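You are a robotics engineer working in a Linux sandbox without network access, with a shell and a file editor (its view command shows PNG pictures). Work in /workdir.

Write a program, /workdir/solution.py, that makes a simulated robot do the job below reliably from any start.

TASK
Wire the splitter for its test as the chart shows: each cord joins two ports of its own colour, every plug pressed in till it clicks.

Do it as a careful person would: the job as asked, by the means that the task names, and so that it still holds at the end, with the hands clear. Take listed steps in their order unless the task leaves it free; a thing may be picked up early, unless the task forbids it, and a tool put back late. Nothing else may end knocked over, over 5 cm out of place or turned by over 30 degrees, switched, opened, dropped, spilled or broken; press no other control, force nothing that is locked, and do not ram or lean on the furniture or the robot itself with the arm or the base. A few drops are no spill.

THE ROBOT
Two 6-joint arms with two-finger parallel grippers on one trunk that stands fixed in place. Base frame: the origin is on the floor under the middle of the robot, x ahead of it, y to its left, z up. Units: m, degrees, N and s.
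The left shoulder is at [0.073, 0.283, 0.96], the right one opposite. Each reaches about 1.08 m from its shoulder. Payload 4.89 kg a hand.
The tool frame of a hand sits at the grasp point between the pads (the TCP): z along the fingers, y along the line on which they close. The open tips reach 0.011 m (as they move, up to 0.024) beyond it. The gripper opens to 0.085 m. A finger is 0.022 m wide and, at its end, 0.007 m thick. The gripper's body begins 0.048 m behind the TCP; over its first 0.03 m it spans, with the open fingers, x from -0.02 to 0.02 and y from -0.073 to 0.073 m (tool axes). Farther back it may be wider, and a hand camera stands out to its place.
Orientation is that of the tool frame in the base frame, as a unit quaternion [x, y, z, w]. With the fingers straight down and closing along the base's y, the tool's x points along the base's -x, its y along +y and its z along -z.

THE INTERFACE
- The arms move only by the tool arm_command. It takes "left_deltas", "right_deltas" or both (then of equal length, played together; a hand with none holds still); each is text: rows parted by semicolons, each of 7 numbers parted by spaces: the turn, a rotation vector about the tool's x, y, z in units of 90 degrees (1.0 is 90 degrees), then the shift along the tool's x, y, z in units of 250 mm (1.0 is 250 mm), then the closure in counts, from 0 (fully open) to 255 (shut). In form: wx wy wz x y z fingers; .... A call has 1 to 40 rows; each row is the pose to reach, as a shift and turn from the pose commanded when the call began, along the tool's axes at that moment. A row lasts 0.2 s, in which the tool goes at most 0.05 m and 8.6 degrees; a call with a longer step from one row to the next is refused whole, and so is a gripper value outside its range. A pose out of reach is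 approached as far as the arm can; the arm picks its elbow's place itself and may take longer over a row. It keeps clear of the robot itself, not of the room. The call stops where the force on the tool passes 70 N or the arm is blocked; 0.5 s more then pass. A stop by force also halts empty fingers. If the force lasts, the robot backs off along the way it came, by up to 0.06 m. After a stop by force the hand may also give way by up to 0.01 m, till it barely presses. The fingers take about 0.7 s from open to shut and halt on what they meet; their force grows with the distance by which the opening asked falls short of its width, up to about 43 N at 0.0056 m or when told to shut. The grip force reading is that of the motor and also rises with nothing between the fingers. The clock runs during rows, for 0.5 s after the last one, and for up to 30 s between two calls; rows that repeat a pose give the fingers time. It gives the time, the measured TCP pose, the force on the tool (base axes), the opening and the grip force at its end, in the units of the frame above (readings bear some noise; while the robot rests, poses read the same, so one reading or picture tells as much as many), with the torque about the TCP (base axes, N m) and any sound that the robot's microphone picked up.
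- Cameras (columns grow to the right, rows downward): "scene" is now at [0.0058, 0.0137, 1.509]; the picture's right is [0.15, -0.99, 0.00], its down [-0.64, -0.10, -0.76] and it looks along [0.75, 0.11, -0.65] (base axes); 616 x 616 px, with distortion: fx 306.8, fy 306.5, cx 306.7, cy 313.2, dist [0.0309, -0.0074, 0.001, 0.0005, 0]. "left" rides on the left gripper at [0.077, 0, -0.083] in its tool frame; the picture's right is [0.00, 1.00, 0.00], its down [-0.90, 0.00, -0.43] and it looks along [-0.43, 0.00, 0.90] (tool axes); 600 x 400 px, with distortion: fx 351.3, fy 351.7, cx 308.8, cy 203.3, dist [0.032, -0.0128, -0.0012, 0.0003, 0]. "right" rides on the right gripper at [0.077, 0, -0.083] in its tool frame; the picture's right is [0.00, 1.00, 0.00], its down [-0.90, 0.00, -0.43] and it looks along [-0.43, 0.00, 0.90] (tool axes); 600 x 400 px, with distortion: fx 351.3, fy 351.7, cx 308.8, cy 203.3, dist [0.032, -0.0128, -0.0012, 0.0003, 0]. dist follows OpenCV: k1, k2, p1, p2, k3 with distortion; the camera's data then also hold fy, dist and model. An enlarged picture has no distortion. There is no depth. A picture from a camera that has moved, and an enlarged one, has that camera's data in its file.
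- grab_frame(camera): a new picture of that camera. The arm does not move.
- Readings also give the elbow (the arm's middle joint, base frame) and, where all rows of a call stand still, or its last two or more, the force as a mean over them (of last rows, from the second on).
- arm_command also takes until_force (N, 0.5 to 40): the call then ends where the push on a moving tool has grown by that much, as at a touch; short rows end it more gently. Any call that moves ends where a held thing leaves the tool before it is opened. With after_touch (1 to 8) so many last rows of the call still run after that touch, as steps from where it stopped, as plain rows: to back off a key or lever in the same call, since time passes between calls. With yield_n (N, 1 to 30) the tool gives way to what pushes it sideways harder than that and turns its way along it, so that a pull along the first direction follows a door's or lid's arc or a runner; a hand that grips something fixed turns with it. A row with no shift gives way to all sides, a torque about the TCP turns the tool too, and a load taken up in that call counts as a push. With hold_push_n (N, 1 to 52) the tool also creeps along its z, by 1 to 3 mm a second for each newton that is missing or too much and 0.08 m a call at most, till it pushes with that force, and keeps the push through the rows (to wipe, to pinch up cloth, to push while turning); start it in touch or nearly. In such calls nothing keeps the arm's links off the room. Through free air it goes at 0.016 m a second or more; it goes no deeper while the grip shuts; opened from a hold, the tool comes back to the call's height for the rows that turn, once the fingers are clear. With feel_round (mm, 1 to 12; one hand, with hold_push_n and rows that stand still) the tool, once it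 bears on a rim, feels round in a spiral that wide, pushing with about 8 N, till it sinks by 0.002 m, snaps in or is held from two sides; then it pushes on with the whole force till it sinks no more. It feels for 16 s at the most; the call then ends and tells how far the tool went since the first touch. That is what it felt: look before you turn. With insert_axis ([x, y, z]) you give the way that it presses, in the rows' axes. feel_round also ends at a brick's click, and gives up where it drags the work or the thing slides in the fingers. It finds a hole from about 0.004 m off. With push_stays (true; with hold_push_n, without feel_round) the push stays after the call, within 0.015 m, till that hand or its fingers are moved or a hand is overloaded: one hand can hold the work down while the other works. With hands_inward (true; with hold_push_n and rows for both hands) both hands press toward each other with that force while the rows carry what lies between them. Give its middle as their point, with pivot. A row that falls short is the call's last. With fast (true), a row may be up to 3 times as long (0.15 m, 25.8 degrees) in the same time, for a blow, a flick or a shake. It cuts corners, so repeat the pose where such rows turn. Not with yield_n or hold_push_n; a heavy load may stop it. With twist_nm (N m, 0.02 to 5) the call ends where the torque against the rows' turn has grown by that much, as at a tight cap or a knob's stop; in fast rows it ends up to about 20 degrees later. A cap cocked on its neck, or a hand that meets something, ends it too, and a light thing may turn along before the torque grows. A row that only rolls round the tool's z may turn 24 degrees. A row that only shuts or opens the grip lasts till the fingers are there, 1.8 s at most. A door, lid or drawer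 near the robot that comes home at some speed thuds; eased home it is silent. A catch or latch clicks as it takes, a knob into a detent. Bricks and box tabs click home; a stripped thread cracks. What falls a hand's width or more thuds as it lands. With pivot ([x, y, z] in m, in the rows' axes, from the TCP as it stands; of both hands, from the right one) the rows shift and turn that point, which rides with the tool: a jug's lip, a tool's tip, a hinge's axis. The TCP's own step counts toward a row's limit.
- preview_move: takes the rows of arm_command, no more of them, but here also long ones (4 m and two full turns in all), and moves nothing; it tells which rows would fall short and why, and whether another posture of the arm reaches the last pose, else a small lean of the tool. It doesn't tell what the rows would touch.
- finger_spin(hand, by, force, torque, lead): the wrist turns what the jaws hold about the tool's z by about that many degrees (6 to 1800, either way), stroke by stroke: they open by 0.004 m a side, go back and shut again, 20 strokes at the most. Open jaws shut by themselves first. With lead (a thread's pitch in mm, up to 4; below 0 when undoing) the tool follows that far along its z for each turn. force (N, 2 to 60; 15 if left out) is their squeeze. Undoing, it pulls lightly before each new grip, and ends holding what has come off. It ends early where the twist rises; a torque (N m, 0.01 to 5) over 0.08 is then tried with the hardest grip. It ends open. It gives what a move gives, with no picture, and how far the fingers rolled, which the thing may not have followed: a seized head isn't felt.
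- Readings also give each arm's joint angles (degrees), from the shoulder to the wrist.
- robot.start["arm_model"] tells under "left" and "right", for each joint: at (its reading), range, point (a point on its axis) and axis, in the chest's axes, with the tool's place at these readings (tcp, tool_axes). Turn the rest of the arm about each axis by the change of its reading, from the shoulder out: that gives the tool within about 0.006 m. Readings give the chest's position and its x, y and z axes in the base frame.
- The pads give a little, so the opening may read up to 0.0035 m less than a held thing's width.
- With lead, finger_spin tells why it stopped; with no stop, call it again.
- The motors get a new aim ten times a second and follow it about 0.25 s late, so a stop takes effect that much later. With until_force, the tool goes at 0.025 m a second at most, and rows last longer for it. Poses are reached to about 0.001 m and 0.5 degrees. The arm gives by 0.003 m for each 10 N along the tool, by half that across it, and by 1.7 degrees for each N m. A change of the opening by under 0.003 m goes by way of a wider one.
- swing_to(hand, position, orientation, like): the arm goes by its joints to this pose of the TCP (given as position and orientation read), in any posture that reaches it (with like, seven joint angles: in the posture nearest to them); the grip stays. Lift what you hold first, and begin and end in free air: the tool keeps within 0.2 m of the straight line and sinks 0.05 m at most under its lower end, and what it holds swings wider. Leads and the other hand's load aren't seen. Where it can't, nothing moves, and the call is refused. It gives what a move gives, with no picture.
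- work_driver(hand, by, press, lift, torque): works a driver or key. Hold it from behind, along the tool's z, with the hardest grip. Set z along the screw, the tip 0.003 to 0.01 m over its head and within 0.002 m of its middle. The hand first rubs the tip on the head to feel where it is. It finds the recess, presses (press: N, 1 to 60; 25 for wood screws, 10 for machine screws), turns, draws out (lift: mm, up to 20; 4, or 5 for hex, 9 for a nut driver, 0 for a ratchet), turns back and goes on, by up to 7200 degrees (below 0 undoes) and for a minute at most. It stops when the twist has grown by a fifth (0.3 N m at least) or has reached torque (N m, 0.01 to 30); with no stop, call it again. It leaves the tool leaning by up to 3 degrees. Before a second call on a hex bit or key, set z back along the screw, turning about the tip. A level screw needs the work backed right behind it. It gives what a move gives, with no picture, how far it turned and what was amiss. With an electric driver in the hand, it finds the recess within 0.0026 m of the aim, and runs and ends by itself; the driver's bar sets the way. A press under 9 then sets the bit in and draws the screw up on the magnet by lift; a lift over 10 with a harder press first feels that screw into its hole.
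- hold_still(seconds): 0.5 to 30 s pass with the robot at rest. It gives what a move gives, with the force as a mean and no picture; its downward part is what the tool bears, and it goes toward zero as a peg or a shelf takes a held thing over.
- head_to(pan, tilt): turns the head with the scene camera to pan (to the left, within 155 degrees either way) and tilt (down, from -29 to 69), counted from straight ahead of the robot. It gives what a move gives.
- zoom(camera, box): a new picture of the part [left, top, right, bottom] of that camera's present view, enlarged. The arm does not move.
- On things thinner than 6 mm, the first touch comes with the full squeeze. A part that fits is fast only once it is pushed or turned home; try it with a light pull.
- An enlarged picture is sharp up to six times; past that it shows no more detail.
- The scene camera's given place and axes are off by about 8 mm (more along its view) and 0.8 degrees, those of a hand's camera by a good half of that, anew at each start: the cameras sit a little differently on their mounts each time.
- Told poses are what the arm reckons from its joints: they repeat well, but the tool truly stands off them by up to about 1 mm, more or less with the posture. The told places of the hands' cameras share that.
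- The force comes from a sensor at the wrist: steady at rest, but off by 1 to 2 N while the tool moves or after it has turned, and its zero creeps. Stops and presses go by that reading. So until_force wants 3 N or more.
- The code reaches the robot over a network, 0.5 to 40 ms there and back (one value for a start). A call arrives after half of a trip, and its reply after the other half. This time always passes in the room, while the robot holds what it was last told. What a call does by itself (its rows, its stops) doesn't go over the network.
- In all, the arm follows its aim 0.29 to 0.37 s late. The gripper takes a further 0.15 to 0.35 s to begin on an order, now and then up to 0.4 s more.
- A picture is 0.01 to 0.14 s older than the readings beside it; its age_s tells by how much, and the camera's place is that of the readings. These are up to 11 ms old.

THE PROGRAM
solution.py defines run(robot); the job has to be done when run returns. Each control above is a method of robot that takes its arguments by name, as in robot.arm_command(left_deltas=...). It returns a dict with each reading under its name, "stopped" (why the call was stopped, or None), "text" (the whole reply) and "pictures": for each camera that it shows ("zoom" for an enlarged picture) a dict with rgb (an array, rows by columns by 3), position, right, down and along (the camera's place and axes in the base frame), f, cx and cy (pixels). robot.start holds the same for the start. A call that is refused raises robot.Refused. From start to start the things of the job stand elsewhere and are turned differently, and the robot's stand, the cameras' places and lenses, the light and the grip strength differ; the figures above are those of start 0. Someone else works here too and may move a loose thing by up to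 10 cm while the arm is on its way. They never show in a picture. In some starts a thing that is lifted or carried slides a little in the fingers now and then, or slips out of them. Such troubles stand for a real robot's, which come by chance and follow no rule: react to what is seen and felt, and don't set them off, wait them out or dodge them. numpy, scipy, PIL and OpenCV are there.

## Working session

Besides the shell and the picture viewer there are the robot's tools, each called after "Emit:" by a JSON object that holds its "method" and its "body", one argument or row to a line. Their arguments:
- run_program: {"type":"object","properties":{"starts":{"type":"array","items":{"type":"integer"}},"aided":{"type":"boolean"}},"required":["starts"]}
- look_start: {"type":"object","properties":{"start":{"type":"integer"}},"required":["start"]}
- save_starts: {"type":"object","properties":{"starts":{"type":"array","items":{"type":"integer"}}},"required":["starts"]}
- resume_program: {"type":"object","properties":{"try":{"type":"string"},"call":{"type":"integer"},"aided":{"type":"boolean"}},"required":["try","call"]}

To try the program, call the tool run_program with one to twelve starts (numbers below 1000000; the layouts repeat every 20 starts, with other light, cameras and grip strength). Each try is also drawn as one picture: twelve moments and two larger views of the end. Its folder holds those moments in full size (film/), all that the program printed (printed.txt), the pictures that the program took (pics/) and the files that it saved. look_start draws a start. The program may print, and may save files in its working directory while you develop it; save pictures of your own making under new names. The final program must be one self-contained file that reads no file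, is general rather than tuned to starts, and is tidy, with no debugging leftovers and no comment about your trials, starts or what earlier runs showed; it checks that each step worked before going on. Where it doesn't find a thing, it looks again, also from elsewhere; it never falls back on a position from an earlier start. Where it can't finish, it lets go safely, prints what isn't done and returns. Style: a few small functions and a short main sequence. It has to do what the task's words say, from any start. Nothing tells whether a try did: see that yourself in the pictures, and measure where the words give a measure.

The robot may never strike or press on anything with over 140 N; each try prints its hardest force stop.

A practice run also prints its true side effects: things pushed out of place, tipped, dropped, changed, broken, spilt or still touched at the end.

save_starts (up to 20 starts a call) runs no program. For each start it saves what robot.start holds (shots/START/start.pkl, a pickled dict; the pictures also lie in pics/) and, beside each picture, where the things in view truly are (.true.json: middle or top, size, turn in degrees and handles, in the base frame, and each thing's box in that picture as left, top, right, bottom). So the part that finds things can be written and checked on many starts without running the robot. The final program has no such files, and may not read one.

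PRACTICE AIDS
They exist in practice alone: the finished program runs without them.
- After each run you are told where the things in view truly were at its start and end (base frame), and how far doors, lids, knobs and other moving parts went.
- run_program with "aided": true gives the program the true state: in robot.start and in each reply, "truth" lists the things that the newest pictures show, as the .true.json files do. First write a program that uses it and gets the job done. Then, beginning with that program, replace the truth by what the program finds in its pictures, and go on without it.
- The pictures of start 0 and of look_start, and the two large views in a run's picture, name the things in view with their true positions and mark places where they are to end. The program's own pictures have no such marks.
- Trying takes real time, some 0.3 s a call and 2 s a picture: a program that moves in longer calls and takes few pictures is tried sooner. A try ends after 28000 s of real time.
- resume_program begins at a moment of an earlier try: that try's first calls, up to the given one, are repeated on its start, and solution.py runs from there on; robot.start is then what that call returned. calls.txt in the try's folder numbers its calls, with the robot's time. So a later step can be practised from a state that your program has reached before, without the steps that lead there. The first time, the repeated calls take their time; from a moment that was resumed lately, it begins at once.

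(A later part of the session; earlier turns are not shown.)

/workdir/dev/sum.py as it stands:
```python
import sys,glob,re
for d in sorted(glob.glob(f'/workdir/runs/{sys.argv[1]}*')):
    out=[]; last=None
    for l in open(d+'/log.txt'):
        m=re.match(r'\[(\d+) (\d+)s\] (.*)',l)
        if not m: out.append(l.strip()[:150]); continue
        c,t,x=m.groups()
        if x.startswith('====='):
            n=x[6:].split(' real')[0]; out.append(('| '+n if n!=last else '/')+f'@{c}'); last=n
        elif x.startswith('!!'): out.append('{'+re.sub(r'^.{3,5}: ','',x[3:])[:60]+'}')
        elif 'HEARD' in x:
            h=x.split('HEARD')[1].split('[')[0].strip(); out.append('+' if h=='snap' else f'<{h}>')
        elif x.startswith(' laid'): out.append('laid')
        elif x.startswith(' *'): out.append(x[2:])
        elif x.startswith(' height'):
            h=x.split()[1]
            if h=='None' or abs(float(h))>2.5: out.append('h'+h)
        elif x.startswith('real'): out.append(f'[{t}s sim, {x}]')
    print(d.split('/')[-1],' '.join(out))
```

Emit:
{"method": "run_program", "body": {
  "starts": [40,42,44,45,47,48,49,50,52,54,55,57]
}}

```text
start 40: the program ran to its end; ended at 1337 s after 814 calls; force stops 0; side effects: none; picture: runs/022_start40/film.png
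truly, at the start (base frame, m): yellow test cord middle [0.611, 0.271, 0.742]; yellow test plug middle [0.632, 0.144, 0.745], turned 164.0 degrees; yellow test plug middle [0.666, 0.155, 0.745], turned 172.0 degrees; yellow test cord middle [0.72, 0.355, 0.743]; yellow test plug middle [0.684, 0.235, 0.745], turned -89.0 degrees; yellow test plug middle [0.726, 0.224, 0.745], turned -97.0 degrees; blue test cord middle [0.775, -0.036, 0.742]; blue test plug middle [0.776, 0.093, 0.745], turned 127.0 degrees; blue test plug middle [0.811, 0.087, 0.745], turned 143.0 degrees; orange test cord middle [0.658, -0.159, 0.742]; orange test plug middle [0.647, -0.031, 0.745], turned 88.0 degrees; orange test plug middle [0.683, -0.033, 0.745], turned 80.0 degrees; green test cord middle [0.742, -0.103, 0.742]; green test plug middle [0.748, 0.025, 0.745], turned 78.0 degrees; green test plug middle [0.783, 0.018, 0.745], turned 79.0 degrees; brown test cord middle [0.708, 0.276, 0.742]
truly, at the end (base frame, m): yellow test cord middle [0.893, 0.255, 0.809]; yellow test plug middle [0.918, 0.294, 0.813], turned -76.0 degrees; yellow test plug middle [0.917, 0.199, 0.813], turned -90.0 degrees; yellow test cord middle [0.838, 0.237, 0.796]; yellow test plug middle [0.872, 0.282, 0.813], turned -76.0 degrees; yellow test plug middle [0.869, 0.199, 0.813], turned -90.0 degrees; blue test cord middle [0.89, 0.011, 0.806]; blue test plug middle [0.922, -0.013, 0.813], turned -94.0 degrees; blue test plug middle [0.917, 0.121, 0.813], turned -90.0 degrees; orange test cord middle [0.872, -0.009, 0.799]; orange test plug middle [0.917, 0.075, 0.813], turned 90.0 degrees; orange test plug middle [0.918, -0.059, 0.813], turned -95.0 degrees; green test cord middle [0.854, 0.012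, 0.808]; green test plug middle [0.874, -0.009, 0.813], turned -95.0 degrees; green test plug middle [0.869, 0.121, 0.813], turned -90.0 degrees; brown test cord middle [0.851, 0.046, 0.797]
Done: all twelve plugs are seated.

start 42: the program ran to its end; ended at 1194 s after 698 calls; force stops 0; side effects: none; picture: runs/022_start42/film.png
truly, at the start (base frame, m): yellow test cord middle [0.597, 0.269, 0.739]; yellow test plug middle [0.648, 0.152, 0.745], turned -141.0 degrees; yellow test plug middle [0.678, 0.171, 0.745], turned -169.0 degrees; yellow test cord middle [0.709, 0.147, 0.742]; yellow test plug middle [0.661, 0.028, 0.745], turned 75.0 degrees; yellow test plug middle [0.696, 0.02, 0.745], turned 77.0 degrees; blue test cord middle [0.774, -0.248, 0.743]; blue test plug middle [0.776, -0.12, 0.745], turned -101.0 degrees; blue test plug middle [0.811, -0.125, 0.745], turned -101.0 degrees; orange test cord middle [0.777, -0.122, 0.742]; orange test plug middle [0.744, 0.002, 0.745], turned 94.0 degrees; orange test plug middle [0.779, 0.006, 0.745], turned 92.0 degrees; green test cord middle [0.709, -0.251, 0.742]; green test plug middle [0.706, -0.112, 0.745], turned 94.0 degrees; green test plug middle [0.739, -0.138, 0.745], turned -82.0 degrees; brown test cord middle [0.769, 0.24, 0.742]
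truly, at the end (base frame, m): yellow test cord middle [0.858, 0.146, 0.807]; yellow test plug middle [0.881, 0.179, 0.813], turned -82.0 degrees; yellow test plug middle [0.87, 0.099, 0.813], turned -90.0 degrees; yellow test cord middle [0.873, 0.182, 0.808]; yellow test plug middle [0.928, 0.186, 0.813], turned -82.0 degrees; yellow test plug middle [0.917, 0.099, 0.813], turned 90.0 degrees; blue test cord middle [0.875, -0.064, 0.805]; blue test plug middle [0.917, 0.021, 0.813], turned 90.0 degrees; blue test plug middle [0.929, -0.099, 0.813], turned -85.0 degrees; orange test cord middle [0.893, -0.105, 0.801]; orange test plug middle [0.933, -0.145, 0.813], turned -85.0 degrees; orange test plug middle [0.917, -0.025, 0.813], turned -90.0 degrees; green test cord middle [0.831, -0.065, 0.795]; green test plug middle [0.881, -0.104, 0.813], turned -85.0 degrees; green test plug middle [0.869, 0.021, 0.813], turned 90.0 degrees; brown test cord middle [0.851, -0.058, 0.799]
Done: all twelve plugs are seated.

start 44: the program ran to its end; ended at 1151 s after 672 calls; force stops 0; side effects: none; picture: runs/022_start44/film.png
truly, at the start (base frame, m): yellow test cord middle [0.687, 0.107, 0.744]; yellow test plug middle [0.622, -0.001, 0.745], turned -43.0 degrees; yellow test plug middle [0.657, -0.018, 0.745], turned 25.0 degrees; yellow test cord middle [0.695, 0.178, 0.744]; yellow test plug middle [0.686, 0.052, 0.749], turned -78.0 degrees; yellow test plug middle [0.736, 0.054, 0.747], turned -164.0 degrees; blue test cord middle [0.79, -0.315, 0.743]; blue test plug middle [0.779, -0.188, 0.745], turned -93.0 degrees; blue test plug middle [0.814, -0.189, 0.745], turned 88.0 degrees; orange test cord middle [0.694, -0.356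, 0.742]; orange test plug middle [0.632, -0.244, 0.745], turned 112.0 degrees; orange test plug middle [0.666, -0.231, 0.745], turned 104.0 degrees; green test cord middle [0.731, -0.239, 0.742]; green test plug middle [0.65, -0.14, 0.745], turned 121.0 degrees; green test plug middle [0.681, -0.121, 0.745], turned 118.0 degrees; brown test cord middle [0.71, 0.068, 0.742]
truly, at the end (base frame, m): yellow test cord middle [0.845, 0.028, 0.8]; yellow test plug middle [0.869, -0.001, 0.813], turned 90.0 degrees; yellow test plug middle [0.856, 0.074, 0.813], turned -87.0 degrees; yellow test cord middle [0.865, 0.074, 0.81]; yellow test plug middle [0.917, -0.001, 0.813], turned 90.0 degrees; yellow test plug middle [0.904, 0.077, 0.813], turned -87.0 degrees; blue test cord middle [0.91, -0.179, 0.801]; blue test plug middle [0.962, -0.202, 0.813], turned -91.0 degrees; blue test plug middle [0.917, -0.079, 0.813], turned -90.0 degrees; orange test cord middle [0.902, -0.225, 0.804]; orange test plug middle [0.961, -0.248, 0.813], turned -91.0 degrees; orange test plug middle [0.917, -0.125, 0.813], turned -90.0 degrees; green test cord middle [0.862, -0.174, 0.803]; green test plug middle [0.869, -0.079, 0.813], turned 90.0 degrees; green test plug middle [0.913, -0.201, 0.813], turned -91.0 degrees; brown test cord middle [0.904, -0.112, 0.825]
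Done: all twelve plugs are seated.

start 45: the program ran to its end; ended at 1211 s after 699 calls; force stops 0; side effects: none; picture: runs/022_start45/film.png
truly, at the start (base frame, m): yellow test cord middle [0.692, 0.156, 0.743]; yellow test plug middle [0.63, 0.043, 0.745], turned 105.0 degrees; yellow test plug middle [0.664, 0.031, 0.745], turned 110.0 degrees; yellow test cord middle [0.72, 0.209, 0.744]; yellow test plug middle [0.706, 0.087, 0.745], turned -90.0 degrees; yellow test plug middle [0.742, 0.078, 0.745], turned 176.0 degrees; blue test cord middle [0.78, -0.23, 0.742]; blue test plug middle [0.771, -0.102, 0.745], turned 87.0 degrees; blue test plug middle [0.807, -0.104, 0.745], turned 79.0 degrees; orange test cord middle [0.593, -0.23, 0.738]; orange test plug middle [0.638, -0.111, 0.745], turned -55.0 degrees; orange test plug middle [0.669, -0.128, 0.745], turned -113.0 degrees; green test cord middle [0.668, -0.164, 0.742]; green test plug middle [0.654, -0.037, 0.745], turned 108.0 degrees; green test plug middle [0.69, -0.038, 0.745], turned 83.0 degrees; brown test cord middle [0.814, 0.107, 0.742]
truly, at the end (base frame, m): yellow test cord middle [0.84, 0.139, 0.801]; yellow test plug middle [0.856, 0.182, 0.813], turned 93.0 degrees; yellow test plug middle [0.871, 0.094, 0.813], turned -86.0 degrees; yellow test cord middle [0.857, 0.183, 0.809]; yellow test plug middle [0.919, 0.097, 0.813], turned -86.0 degrees; yellow test plug middle [0.904, 0.185, 0.813], turned -86.0 degrees; blue test cord middle [0.892, -0.087, 0.807]; blue test plug middle [0.917, -0.109, 0.813], turned -90.0 degrees; blue test plug middle [0.924, 0.019, 0.813], turned -86.0 degrees; orange test cord middle [0.898, -0.113, 0.812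]; orange test plug middle [0.927, -0.026, 0.813], turned 94.0 degrees; orange test plug middle [0.917, -0.155, 0.813], turned -90.0 degrees; green test cord middle [0.851, -0.092, 0.803]; green test plug middle [0.869, -0.109, 0.813], turned -90.0 degrees; green test plug middle [0.876, 0.016, 0.813], turned -87.0 degrees; brown test cord middle [0.892, -0.085, 0.816]
Done: all twelve plugs are seated.

start 47: the program ran to its end; ended at 1133 s after 667 calls; force stops 0; side effects: none; picture: runs/022_start47/film.png
truly, at the start (base frame, m): yellow test cord middle [0.67, 0.189, 0.742]; yellow test plug middle [0.634, 0.067, 0.745], turned 82.0 degrees; yellow test plug middle [0.669, 0.062, 0.745], turned 74.0 degrees; yellow test cord middle [0.734, 0.052, 0.742]; yellow test plug middle [0.681, -0.066, 0.745], turned 72.0 degrees; yellow test plug middle [0.716, -0.074, 0.745], turned 81.0 degrees; blue test cord middle [0.825, -0.282, 0.742]; blue test plug middle [0.772, -0.165, 0.745], turned 107.0 degrees; blue test plug middle [0.807, -0.155, 0.745], turned 99.0 degrees; orange test cord middle [0.657, -0.285, 0.742]; orange test plug middle [0.629, -0.159, 0.745], turned 97.0 degrees; orange test plug middle [0.664, -0.159, 0.745], turned 127.0 degrees; green test cord middle [0.688, -0.306, 0.743]; green test plug middle [0.699, -0.179, 0.745], turned -171.0 degrees; green test plug middle [0.733, -0.185, 0.745], turned 145.0 degrees; brown test cord middle [0.786, 0.145, 0.743]
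truly, at the end (base frame, m): yellow test cord middle [0.868, 0.064, 0.798]; yellow test plug middle [0.916, -0.005, 0.813], turned 89.0 degrees; yellow test plug middle [0.91, 0.086, 0.813], turned -80.0 degrees; yellow test cord middle [0.818, 0.059, 0.797]; yellow test plug middle [0.863, 0.078, 0.813], turned -80.0 degrees; yellow test plug middle [0.868, -0.004, 0.813], turned 89.0 degrees; blue test cord middle [0.895, -0.196, 0.803]; blue test plug middle [0.942, -0.209, 0.813], turned -85.0 degrees; blue test plug middle [0.914, -0.083, 0.813], turned 89.0 degrees; orange test cord middle [0.897, -0.215, 0.799]; orange test plug middle [0.913, -0.129, 0.813], turned 89.0 degrees; orange test plug middle [0.946, -0.255, 0.813], turned -85.0 degrees; green test cord middle [0.848, -0.169, 0.795]; green test plug middle [0.894, -0.213, 0.813], turned -85.0 degrees; green test plug middle [0.866, -0.082, 0.813], turned -91.0 degrees; brown test cord middle [0.914, -0.172, 0.814]
Done: all twelve plugs are seated.

start 48: the program ran to its end; ended at 1805 s after 940 calls; force stops 0; side effects: none; picture: runs/022_start48/film.png
truly, at the start (base frame, m): yellow test cord middle [0.725, 0.131, 0.744]; yellow test plug middle [0.69, 0.01, 0.745], turned 71.0 degrees; yellow test plug middle [0.725, 0.004, 0.745], turned 67.0 degrees; yellow test cord middle [0.651, 0.288, 0.742]; yellow test plug middle [0.704, 0.172, 0.745], turned 121.0 degrees; yellow test plug middle [0.735, 0.192, 0.745], turned 125.0 degrees; blue test cord middle [0.806, -0.166, 0.742]; blue test plug middle [0.78, -0.04, 0.745], turned 94.0 degrees; blue test plug middle [0.816, -0.038, 0.745], turned 86.0 degrees; orange test cord middle [0.688, -0.212,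 0.742]; orange test plug middle [0.627, -0.099, 0.745], turned 111.0 degrees; orange test plug middle [0.661, -0.086, 0.745], turned 103.0 degrees; green test cord middle [0.753, -0.223, 0.742]; green test plug middle [0.716, -0.1, 0.745], turned 99.0 degrees; green test plug middle [0.751, -0.095, 0.745], turned 92.0 degrees; brown test cord middle [0.802, 0.188, 0.742]
truly, at the end (base frame, m): yellow test cord middle [0.871, 0.187, 0.812]; yellow test plug middle [0.905, 0.189, 0.813], turned -85.0 degrees; yellow test plug middle [0.929, 0.096, 0.813], turned 87.0 degrees; yellow test cord middle [0.86, 0.127, 0.807]; yellow test plug middle [0.857, 0.185, 0.813], turned -85.0 degrees; yellow test plug middle [0.881, 0.098, 0.813], turned -93.0 degrees; blue test cord middle [0.887, -0.093, 0.808]; blue test plug middle [0.913, -0.114, 0.813], turned -93.0 degrees; blue test plug middle [0.925, 0.018, 0.813], turned 87.0 degrees; orange test cord middle [0.897, -0.074, 0.807]; orange test plug middle [0.923, -0.028, 0.813], turned 87.0 degrees; orange test plug middle [0.911, -0.16, 0.813], turned -93.0 degrees; green test cord middle [0.839, -0.072, 0.799]; green test plug middle [0.877, 0.02, 0.813], turned 87.0 degrees; green test plug middle [0.865, -0.111, 0.813], turned -93.0 degrees; brown test cord middle [0.868, -0.057, 0.815]
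Done: all twelve plugs are seated.

start 49: the program ran to its end; ended at 1311 s after 773 calls; force stops 0; side effects: none; picture: runs/022_start49/film.png
truly, at the start (base frame, m): yellow test cord middle [0.708, 0.171, 0.743]; yellow test plug middle [0.634, 0.065, 0.745], turned 15.0 degrees; yellow test plug middle [0.666, 0.052, 0.745], turned -94.0 degrees; yellow test cord middle [0.736, 0.177, 0.743]; yellow test plug middle [0.709, 0.053, 0.745], turned 125.0 degrees; yellow test plug middle [0.744, 0.049, 0.745], turned 60.0 degrees; blue test cord middle [0.799, -0.141, 0.742]; blue test plug middle [0.782, -0.014, 0.745], turned 131.0 degrees; blue test plug middle [0.817, -0.013, 0.745], turned 87.0 degrees; orange test cord middle [0.62, -0.268, 0.742]; orange test plug middle [0.632, -0.14, 0.745], turned 72.0 degrees; orange test plug middle [0.667, -0.149, 0.745], turned 68.0 degrees; green test cord middle [0.76, -0.146, 0.743]; green test plug middle [0.686, -0.055, 0.745], turned 17.0 degrees; green test plug middle [0.708, -0.019, 0.745], turned 118.0 degrees; brown test cord middle [0.791, 0.19, 0.742]
truly, at the end (base frame, m): yellow test cord middle [0.829, 0.135, 0.793]; yellow test plug middle [0.87, 0.1, 0.813], turned 89.0 degrees; yellow test plug middle [0.85, 0.183, 0.813], turned 88.0 degrees; yellow test cord middle [0.879, 0.153, 0.809]; yellow test plug middle [0.898, 0.182, 0.813], turned -92.0 degrees; yellow test plug middle [0.918, 0.099, 0.813], turned -91.0 degrees; blue test cord middle [0.877, -0.074, 0.805]; blue test plug middle [0.906, -0.108, 0.813], turned -113.0 degrees; blue test plug middle [0.916, 0.021, 0.813], turned -91.0 degrees; orange test cord middle [0.846, -0.118, 0.806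]; orange test plug middle [0.888, -0.15, 0.814], turned -113.0 degrees; orange test plug middle [0.915, -0.025, 0.813], turned 89.0 degrees; green test cord middle [0.86, -0.097, 0.831]; green test plug middle [0.868, 0.022, 0.813], turned 89.0 degrees; green test plug middle [0.862, -0.088, 0.813], turned 67.0 degrees; brown test cord middle [0.887, -0.041, 0.821]
Done: all twelve plugs are seated.

start 50: the program ran to its end; ended at 1280 s after 763 calls; force stops 0; side effects: none; picture: runs/022_start50/film.png
truly, at the start (base frame, m): yellow test cord middle [0.62, 0.099, 0.742]; yellow test plug middle [0.616, -0.029, 0.745], turned 97.0 degrees; yellow test plug middle [0.651, -0.025, 0.745], turned 89.0 degrees; yellow test cord middle [0.76, 0.119, 0.743]; yellow test plug middle [0.695, 0.008, 0.745], turned 53.0 degrees; yellow test plug middle [0.729, -0.005, 0.745], turned 98.0 degrees; blue test cord middle [0.869, -0.279, 0.742]; blue test plug middle [0.778, -0.188, 0.745], turned 129.0 degrees; blue test plug middle [0.807, -0.167, 0.745], turned 125.0 degrees; orange test cord middle [0.607, -0.218, 0.742]; orange test plug middle [0.619, -0.09, 0.745], turned 29.0 degrees; orange test plug middle [0.654, -0.098, 0.745], turned 18.0 degrees; green test cord middle [0.756, -0.155, 0.742]; green test plug middle [0.772, -0.035, 0.745], turned 92.0 degrees; green test plug middle [0.808, -0.035, 0.745], turned 84.0 degrees; brown test cord middle [0.787, 0.163, 0.743]
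truly, at the end (base frame, m): yellow test cord middle [0.871, 0.114, 0.8]; yellow test plug middle [0.899, 0.13, 0.813], turned -89.0 degrees; yellow test plug middle [0.917, 0.05, 0.813], turned -91.0 degrees; yellow test cord middle [0.837, 0.083, 0.805]; yellow test plug middle [0.87, 0.051, 0.813], turned 90.0 degrees; yellow test plug middle [0.851, 0.129, 0.813], turned -89.0 degrees; blue test cord middle [0.884, -0.132, 0.804]; blue test plug middle [0.926, -0.145, 0.813], turned -104.0 degrees; blue test plug middle [0.917, -0.028, 0.813], turned -91.0 degrees; orange test cord middle [0.866, -0.151, 0.805]; orange test plug middle [0.916, -0.074, 0.813], turned 89.0 degrees; orange test plug middle [0.915, -0.189, 0.813], turned -104.0 degrees; green test cord middle [0.841, -0.095, 0.807]; green test plug middle [0.879, -0.133, 0.813], turned -104.0 degrees; green test plug middle [0.869, -0.027, 0.813], turned -90.0 degrees; brown test cord middle [0.836, -0.099, 0.796]
Done: all twelve plugs are seated.

start 52: the program ran to its end; ended at 1112 s after 651 calls; force stops 0; side effects: none; picture: runs/022_start52/film.png
truly, at the start (base frame, m): yellow test cord middle [0.645, 0.17, 0.742]; yellow test plug middle [0.625, 0.044, 0.745], turned 90.0 degrees; yellow test plug middle [0.661, 0.043, 0.745], turned 82.0 degrees; yellow test cord middle [0.817, 0.134, 0.742]; yellow test plug middle [0.761, 0.018, 0.745], turned 71.0 degrees; yellow test plug middle [0.796, 0.008, 0.745], turned 67.0 degrees; blue test cord middle [0.772, -0.197, 0.742]; blue test plug middle [0.77, -0.069, 0.745], turned 82.0 degrees; blue test plug middle [0.806, -0.074, 0.745], turned 77.0 degrees; orange test cord middle [0.691, -0.307, 0.743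]; orange test plug middle [0.679, -0.182, 0.745], turned 53.0 degrees; orange test plug middle [0.715, -0.179, 0.745], turned 99.0 degrees; green test cord middle [0.717, -0.221, 0.742]; green test plug middle [0.706, -0.094, 0.745], turned 87.0 degrees; green test plug middle [0.742, -0.096, 0.745], turned 82.0 degrees; brown test cord middle [0.794, 0.24, 0.742]
truly, at the end (base frame, m): yellow test cord middle [0.88, 0.194, 0.808]; yellow test plug middle [0.917, 0.099, 0.813], turned -90.0 degrees; yellow test plug middle [0.933, 0.177, 0.813], turned -95.0 degrees; yellow test cord middle [0.835, 0.175, 0.796]; yellow test plug middle [0.886, 0.181, 0.813], turned -95.0 degrees; yellow test plug middle [0.869, 0.099, 0.813], turned 90.0 degrees; blue test cord middle [0.884, -0.08, 0.806]; blue test plug middle [0.91, -0.095, 0.813], turned -88.0 degrees; blue test plug middle [0.917, 0.021, 0.813], turned -90.0 degrees; orange test cord middle [0.885, -0.098, 0.806]; orange test plug middle [0.911, -0.141, 0.813], turned -88.0 degrees; orange test plug middle [0.917, -0.025, 0.813], turned -90.0 degrees; green test cord middle [0.831, -0.057, 0.796]; green test plug middle [0.869, 0.021, 0.813], turned 90.0 degrees; green test plug middle [0.862, -0.097, 0.813], turned -88.0 degrees; brown test cord middle [0.859, -0.069, 0.8]
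Done: all twelve plugs are seated.

start 54: the program ran to its end; ended at 1100 s after 623 calls; force stops 0; side effects: none; picture: runs/022_start54/film.png
truly, at the start (base frame, m): yellow test cord middle [0.584, 0.069, 0.734]; yellow test plug middle [0.629, -0.05, 0.745], turned -75.0 degrees; yellow test plug middle [0.66, -0.033, 0.745], turned -146.0 degrees; yellow test cord middle [0.704, 0.195, 0.742]; yellow test plug middle [0.702, 0.067, 0.745], turned 98.0 degrees; yellow test plug middle [0.738, 0.072, 0.745], turned 90.0 degrees; blue test cord middle [0.741, -0.241, 0.742]; blue test plug middle [0.773, -0.117, 0.745], turned -137.0 degrees; blue test plug middle [0.807, -0.13, 0.745], turned 60.0 degrees; orange test cord middle [0.715, -0.164, 0.742]; orange test plug middle [0.717, -0.032, 0.745], turned 45.0 degrees; orange test plug middle [0.751, -0.045, 0.745], turned -83.0 degrees; green test cord middle [0.739, -0.326, 0.743]; green test plug middle [0.751, -0.199, 0.745], turned 44.0 degrees; green test plug middle [0.786, -0.205, 0.745], turned 84.0 degrees; brown test cord middle [0.796, 0.095, 0.742]
truly, at the end (base frame, m): yellow test cord middle [0.846, 0.055, 0.798]; yellow test plug middle [0.869, 0.049, 0.813], turned 90.0 degrees; yellow test plug middle [0.877, 0.145, 0.813], turned 79.0 degrees; yellow test cord middle [0.89, 0.114, 0.796]; yellow test plug middle [0.917, 0.049, 0.813], turned -90.0 degrees; yellow test plug middle [0.924, 0.135, 0.813], turned -101.0 degrees; blue test cord middle [0.89, -0.111, 0.813]; blue test plug middle [0.922, -0.16, 0.813], turned -85.0 degrees; blue test plug middle [0.917, -0.029, 0.813], turned -90.0 degrees; orange test cord middle [0.879, -0.178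, 0.81]; orange test plug middle [0.926, -0.206, 0.813], turned -85.0 degrees; orange test plug middle [0.917, -0.075, 0.813], turned 90.0 degrees; green test cord middle [0.838, -0.109, 0.801]; green test plug middle [0.874, -0.165, 0.813], turned -85.0 degrees; green test plug middle [0.869, -0.029, 0.813], turned -90.0 degrees; brown test cord middle [0.894, -0.103, 0.825]
Done: all twelve plugs are seated.

start 55: the program ran to its end; ended at 1414 s after 793 calls; force stops 0; side effects: none; picture: runs/022_start55/film.png
truly, at the start (base frame, m): yellow test cord middle [0.679, 0.3, 0.743]; yellow test plug middle [0.634, 0.18, 0.745], turned 88.0 degrees; yellow test plug middle [0.671, 0.173, 0.745], turned 99.0 degrees; yellow test cord middle [0.657, 0.354, 0.743]; yellow test plug middle [0.7, 0.24, 0.746], turned -52.0 degrees; yellow test plug middle [0.744, 0.252, 0.745], turned 135.0 degrees; blue test cord middle [0.797, -0.028, 0.742]; blue test plug middle [0.77, 0.098, 0.745], turned 95.0 degrees; blue test plug middle [0.806, 0.1, 0.745], turned 87.0 degrees; orange test cord middle [0.586, -0.088, 0.736]; orange test plug middle [0.625, 0.034, 0.745], turned -57.0 degrees; orange test plug middle [0.658, 0.018, 0.745], turned -21.0 degrees; green test cord middle [0.594, -0.023, 0.738]; green test plug middle [0.638, 0.097, 0.745], turned -53.0 degrees; green test plug middle [0.669, 0.08, 0.745], turned -11.0 degrees; brown test cord middle [0.775, 0.308, 0.742]
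truly, at the end (base frame, m): yellow test cord middle [0.9, 0.265, 0.811]; yellow test plug middle [0.93, 0.294, 0.813], turned -90.0 degrees; yellow test plug middle [0.911, 0.208, 0.813], turned -89.0 degrees; yellow test cord middle [0.87, 0.187, 0.832]; yellow test plug middle [0.863, 0.208, 0.813], turned -89.0 degrees; yellow test plug middle [0.882, 0.294, 0.813], turned -90.0 degrees; blue test cord middle [0.895, 0.015, 0.803]; blue test plug middle [0.933, -0.005, 0.813], turned -87.0 degrees; blue test plug middle [0.912, 0.13, 0.813], turned -89.0 degrees; orange test cord middle [0.89, -0.004, 0.804]; orange test plug middle [0.913, 0.084, 0.813], turned 91.0 degrees; orange test plug middle [0.936, -0.051, 0.813], turned -87.0 degrees; green test cord middle [0.841, 0.087, 0.799]; green test plug middle [0.864, 0.13, 0.813], turned 91.0 degrees; green test plug middle [0.885, -0.008, 0.813], turned 93.0 degrees; brown test cord middle [0.898, 0.06, 0.839]
Done: all twelve plugs are seated.

start 57: the program ran to its end; ended at 1128 s after 639 calls; force stops 0; side effects: none; picture: runs/022_start57/film.png
truly, at the start (base frame, m): yellow test cord middle [0.671, 0.196, 0.742]; yellow test plug middle [0.619, 0.079, 0.745], turned 74.0 degrees; yellow test plug middle [0.653, 0.068, 0.745], turned 88.0 degrees; yellow test cord middle [0.759, 0.128, 0.742]; yellow test plug middle [0.733, 0.003, 0.745], turned 33.0 degrees; yellow test plug middle [0.769, 0.001, 0.745], turned 15.0 degrees; blue test cord middle [0.747, -0.198, 0.743]; blue test plug middle [0.771, -0.071, 0.745], turned -106.0 degrees; blue test plug middle [0.804, -0.083, 0.745], turned 82.0 degrees; orange test cord middle [0.632, -0.225, 0.742]; orange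 test plug middle [0.621, -0.097, 0.745], turned 87.0 degrees; orange test plug middle [0.657, -0.099, 0.745], turned 80.0 degrees; green test cord middle [0.734, -0.198, 0.743]; green test plug middle [0.7, -0.074, 0.745], turned 132.0 degrees; green test plug middle [0.736, -0.07, 0.745], turned -142.0 degrees; brown test cord middle [0.729, 0.211, 0.743]
truly, at the end (base frame, m): yellow test cord middle [0.836, 0.161, 0.793]; yellow test plug middle [0.869, 0.099, 0.813], turned 90.0 degrees; yellow test plug middle [0.857, 0.19, 0.813], turned -101.0 degrees; yellow test cord middle [0.883, 0.193, 0.817]; yellow test plug middle [0.917, 0.099, 0.813], turned 90.0 degrees; yellow test plug middle [0.905, 0.181, 0.813], turned -101.0 degrees; blue test cord middle [0.887, -0.052, 0.808]; blue test plug middle [0.917, -0.101, 0.813], turned -87.0 degrees; blue test plug middle [0.917, 0.021, 0.813], turned -90.0 degrees; orange test cord middle [0.883, -0.105, 0.808]; orange test plug middle [0.919, -0.147, 0.813], turned -87.0 degrees; orange test plug middle [0.917, -0.025, 0.813], turned -90.0 degrees; green test cord middle [0.839, -0.071, 0.8]; green test plug middle [0.869, -0.103, 0.813], turned -87.0 degrees; green test plug middle [0.869, 0.021, 0.813], turned -90.0 degrees; brown test cord middle [0.876, -0.077, 0.805]
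Done: all twelve plugs are seated.
```

```bash
cd /workdir; python3 dev/sum.py 022 | sed -e "s/the [a-z]* plug can't be grasped where it lies/NG/g" -e 's/{all twelve plugs are seated.}//' -e 's/ rear [lr]//g' -e 's/| [A-Z0-9 ]*@[0-9]* + //g' | cut -c1-1300
```

```text
022_start40 | IN A@73 {NG} /@108 reloc w10.4 laid /@165 + | OUT 1@289 {NG} /@300 reloc w3.9 laid /@335 + | CH 2@385 nomouth + | CH 3@575 {NG} /@586 nomouth +  [1337s sim, real 1794]
022_start42 | CH 1@136 {NG} /@147 + | OUT 4@380 nomouth + | CH 3@430 nomouth + | IN B@561 {NG} /@572 reloc w10.0 laid /@607 + box splitter 0.74 (1.0,-6.0) 0.1 h-3.0  [1194s sim, real 1700]
022_start44 | 1310@28 {the yellow plug isn't where it was seen} /@38 high + | OUT 1@202 high + | CH 2@252 nomouth + | OUT 2@297 high high + | CH 4@353 nomouth + | OUT 4@398 w9.9 + | 1550@539 nomouth + | IN B@584 nomouth +  [1151s sim, real 1631]
022_start45 | CH 2@230 high {NG} /@241 {NG} /@252 reloc w8.4 laid /@287 + | OUT 2@332 nomouth + | 1550@557 nomouth + | IN B@611 nomouth +  [1211s sim, real 1766]
022_start47 | OUT 1@189 {NG} /@200 reloc w12.5 laid /@235 + | CH 2@276 nomouth + | CH 4@362 high +  [1133s sim, real 1681]
022_start48 | CH 2@224 nomouth {the orange plug didn't get into CH 2} laid /@298 nomouth nomouth {the orange plug didn't get into CH 2} laid /@381 {the orange plug didn't get into CH 2} laid /@455 + | OUT 4@619 {NG} /@630 reloc w8.5 laid /@665 nomouth + | OUT 3@751 box splitter 0.76 (0.8,4.0) -0.5 + | 1550@801 nomouth +  [1805s sim, real 2760]
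022_start49 | IN A@73 reloc w2.0 laid /@130 high + | CH 2@290 nomouth + | OUT 2@335 box splitter 0.67 (0.1,4.5) -1.7 + | CH 4@376 box meter 0.92 (-23.0,22.0) -23.5 + | 1550@568 {NG} /@585 {NG} /@599 reloc w0.4 laid /@640 +  [1311s sim, real 1830]
022_start50 | IN A@73 reloc w1.9 laid /@127 + | CH 1@198 high {NG} /@209 {NG} /@220 reloc w8.4 laid /@253 high box meter 1.00 (-16.2,11.5) -15.2 + | OUT 1@298 high + | CH 4@449 high + h-3.0  [1280s sim, real 1788]
022_start52 | IN A@73 w8.4 + | CH 2@235 nomouth +  [1112s sim, real 1709]
022_start54 | IN A@77 nomouth + | OUT 1@184 box splitter 0.72 (2.0,4.0) 0.0 + | OUT 2@279 nomouth + | OUT 4@365 nomouth +  [1100s sim, real 1632]
022_start55 | CH 2@225 high {NG} /@236 nomouth + | CH 3@420 {NG} /@431 {NG} /@442 reloc w6.0 laid /@477 {NG} /@491 + | 1550@580 {the yellow plug isn't where it was seen} /@593 {NG} /@610 reloc w1.2 laid /@651 + | IN B@696 box splitter 0.35 (-6.0,-2.9) 0.0 + h5.3  [1414s sim, real 1901]
022_start57  [1128s sim, real 1586]
```

```bash
cd /workdir && ls && wc -l dev/kin.py dev/see.py dev/job.py solution.py && cat dev/build.sh && ls runs | tail -30
```

```text
dev
pics
runs
shots
solution.py
start0
   150 dev/kin.py
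   434 dev/see.py
   875 dev/job.py
  1616 solution.py
  3075 total
#!/bin/bash
# usage: build.sh final | [ONLY-list] [RESUME-state]
cd /workdir
{ cat dev/kin.py; echo; echo; cat dev/see.py; echo; echo; cat dev/job.py
if [ "$1" != final ]; then echo "ONLY=[$1]; RESUME='$2'"; cat dev/dbg.py; fi; } > solution.py
python3 -c "import ast;ast.parse(open('solution.py').read())" && wc -l solution.py
019_start17
019_start19
019_start2
019_start4
019_start9
020_start9
021_start21
021_start23
021_start25
021_start26
021_start27
021_start28
021_start30
021_start31
021_start32
021_start33
021_start36
021_start38
022_start40
022_start42
022_start44
022_start45
022_start47
022_start48
022_start49
022_start50
022_start52
022_start54
022_start55
022_start57
```

```bash
cd /workdir && cat dev/kin.py
```

```text
import itertools
from collections import namedtuple

import cv2
import numpy as np
from numpy.linalg import inv, norm
from scipy import ndimage
from scipy.optimize import least_squares
from scipy.spatial.transform import Rotation

UP = np.array([0.0, 0.0, 1.0])
SIDE = {"left": 1, "right": -1}
OTHER = {"left": "right", "right": "left"}
UPPER_ARM, FOREARM, WRIST_OFFSET, WRIST_LINK, HAND_LENGTH = 0.425, 0.392, 0.134, 0.100, 0.242
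JOINT_LOW = np.array([-120, -60, 12, -60, 22, -170])
JOINT_HIGH = np.array([120, 105, 155, 250, 158, 170])
CAMERA_AT = np.array([0.077, 0.0, -0.083])
CAMERA_TILT = 25.5
TIP = 0.024


def unit(v):
    v = np.asarray(v, float)
    return v / norm(v)


def turn(axis, degrees):
    return Rotation.from_rotvec(unit(axis) * np.radians(degrees)).as_matrix()


def heading(degrees):
    angle = np.radians(degrees)
    return np.stack([np.cos(angle), np.sin(angle), 0 * angle], -1)


def yaw_of(direction):
    return np.degrees(np.arctan2(direction[1], direction[0]))


def frame(p, z, x):
    """Pose at p with the given z axis and its x axis as near to x as can be."""
    z = unit(z)
    x = unit(x - z * (x @ z))
    pose = np.eye(4)
    pose[:3] = np.c_[x, np.cross(z, x), z, p]
    return pose


def shifted(pose, by):
    pose = pose.copy()
    pose[:3, 3] += by
    return pose


def backed(pose, distance):
    return shifted(pose, -distance * pose[:3, 2])


def swung(pose, point, axis, degrees):
    """The pose turned about an axis through a point."""
    motion = np.eye(4)
    motion[:3, :3] = turn(axis, degrees)
    return shifted(motion @ shifted(pose, -point), point)


def apply(pose, points):
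    return np.asarray(points) @ pose[:3, :3].T + pose[:3, 3]


def angle_between(a, b):
    return np.degrees(Rotation.from_matrix(a[:3, :3].T @ b[:3, :3]).magnitude())


def solve_arm(hand, pose):
    """Joint angles and the arm's corner points for a tool pose; None out of reach."""
    side, x, z = SIDE[hand], pose[:3, 0], pose[:3, 2]
    base = np.array([0.06, 0.42 * side, 0.96])
    wrist = pose[:3, 3] - HAND_LENGTH * z
    d = wrist - base
    yaw = np.arctan2(d[1], d[0]) + side * np.arcsin(WRIST_OFFSET / np.hypot(d[0], d[1]))
    ahead, across = heading(np.degrees(yaw)), heading(np.degrees(yaw) + 90)
    link = unit(np.cross(z, across))
    knuckle = wrist - WRIST_LINK * link
    r, h = (knuckle - base) @ ahead, knuckle[2] - base[2]
    bend = (r * r + h * h - UPPER_ARM ** 2 - FOREARM ** 2) / (2 * UPPER_ARM * FOREARM)
    if abs(bend) > 1:
        return None
    bend = np.arccos(bend)
    lift = np.arctan2(r, h) - np.arctan2(FOREARM * np.sin(bend), UPPER_ARM + FOREARM * np.cos(bend))
    joints = np.degrees([-side * yaw, lift, bend, lift + bend + np.arctan2(link[2], link @ ahead),
                         np.arccos(-side * z @ across), side * np.arctan2(np.cross(link, x) @ z, -link @ x)])
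    elbow = base + UPPER_ARM * (np.sin(lift) * ahead + np.cos(lift) * UP)
    inward = -side * WRIST_OFFSET * across
    return joints, np.array([base + inward, elbow + inward, elbow, base + r * ahead + h * UP, knuckle, wrist])


def joint_margin(hand, pose):
    arm = solve_arm(hand, pose)
    return -99.0 if arm is None else min((arm[0] - JOINT_LOW).min(), (JOINT_HIGH - arm[0]).min())


def path(hand, start, goal, step=0.04, swing=7.0):
    """Poses along a straight line; the last joint never passes through its stop."""
    arms = solve_arm(hand, start), solve_arm(hand, goal)
    if arms[0] is None or arms[1] is None:
        return None
    rolls = arms[0][0][5], arms[1][0][5]
    z0, z1 = start[:3, 2], goal[:3, 2]
    count = int(max(1, np.ceil(norm(goal[:3, 3] - start[:3, 3]) / step),
                    np.ceil(angle_between(start, goal) / swing)))
    while True:
        poses = [start]
        for t in np.arange(1, count) / count:
            pose = frame((1 - t) * start[:3, 3] + t * goal[:3, 3], (1 - t) * z0 + t * z1, np.array([0.3, 0.5, 0.1]))
            arm = solve_arm(hand, pose)
            if arm is None:
                return None
            roll = (1 - t) * rolls[0] + t * rolls[1]
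            pose[:3, :3] = turn(pose[:3, 2], SIDE[hand] * (arm[0][5] - roll)) @ pose[:3, :3]
            poses.append(pose)
        poses.append(goal)
        worst = max(angle_between(a, b) for a, b in zip(poses, poses[1:]))
        if worst <= swing + 0.5:
            return poses[1:]
        if count > 150:
            return None
        count = int(np.ceil(count * worst / swing))


FINGER_BALLS = np.array([[x, side * y, z, 0.0035] for x in (-0.0075, 0, 0.0075) for side in (1, -1)
                         for y, z in ((0.0125, 0.0205), (0.016, 0.009), (0.018, -0.004), (0.0185, -0.017))])
HAND_BALLS = np.array([[0, side * y, z, r] for side in (1, -1) for y, z, r in (
    (0.027, -0.032, 0.014), (0.041, -0.052, 0.014), (0.053, -0.072, 0.014), (0.02, -0.08, 0.025))] + [
    (0, 0, -0.12, 0.042), (0, 0, -0.16, 0.04), (0, 0, -0.2, 0.045), (0, 0, -0.25, 0.06),
    (-0.042, 0, -0.105, 0.026), (0.08, 0, -0.101, 0.023), (0.052, 0, -0.117, 0.018)])
LINK_SHARES = np.vstack([np.linspace(np.eye(6)[k], np.eye(6)[k + 1], count) for k, count in enumerate((5, 2, 8, 3, 2))])
LINK_RADII = np.repeat([0.085, 0.062], [7, 13])


def placed_balls(pose, balls):
    return np.c_[apply(pose, balls[:, :3]), balls[:, 3]]


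def arm_balls(hand, pose):
    """Spheres (x, y, z, radius) that cover the arm and the hand without its fingers."""
    return np.vstack([placed_balls(pose, HAND_BALLS), np.c_[LINK_SHARES @ solve_arm(hand, pose)[1], LINK_RADII]])


def gap(a, b):
    return (norm(a[:, None, :3] - b[None, :, :3], axis=2) - a[:, None, 3] - b[None, :, 3]).min()
```

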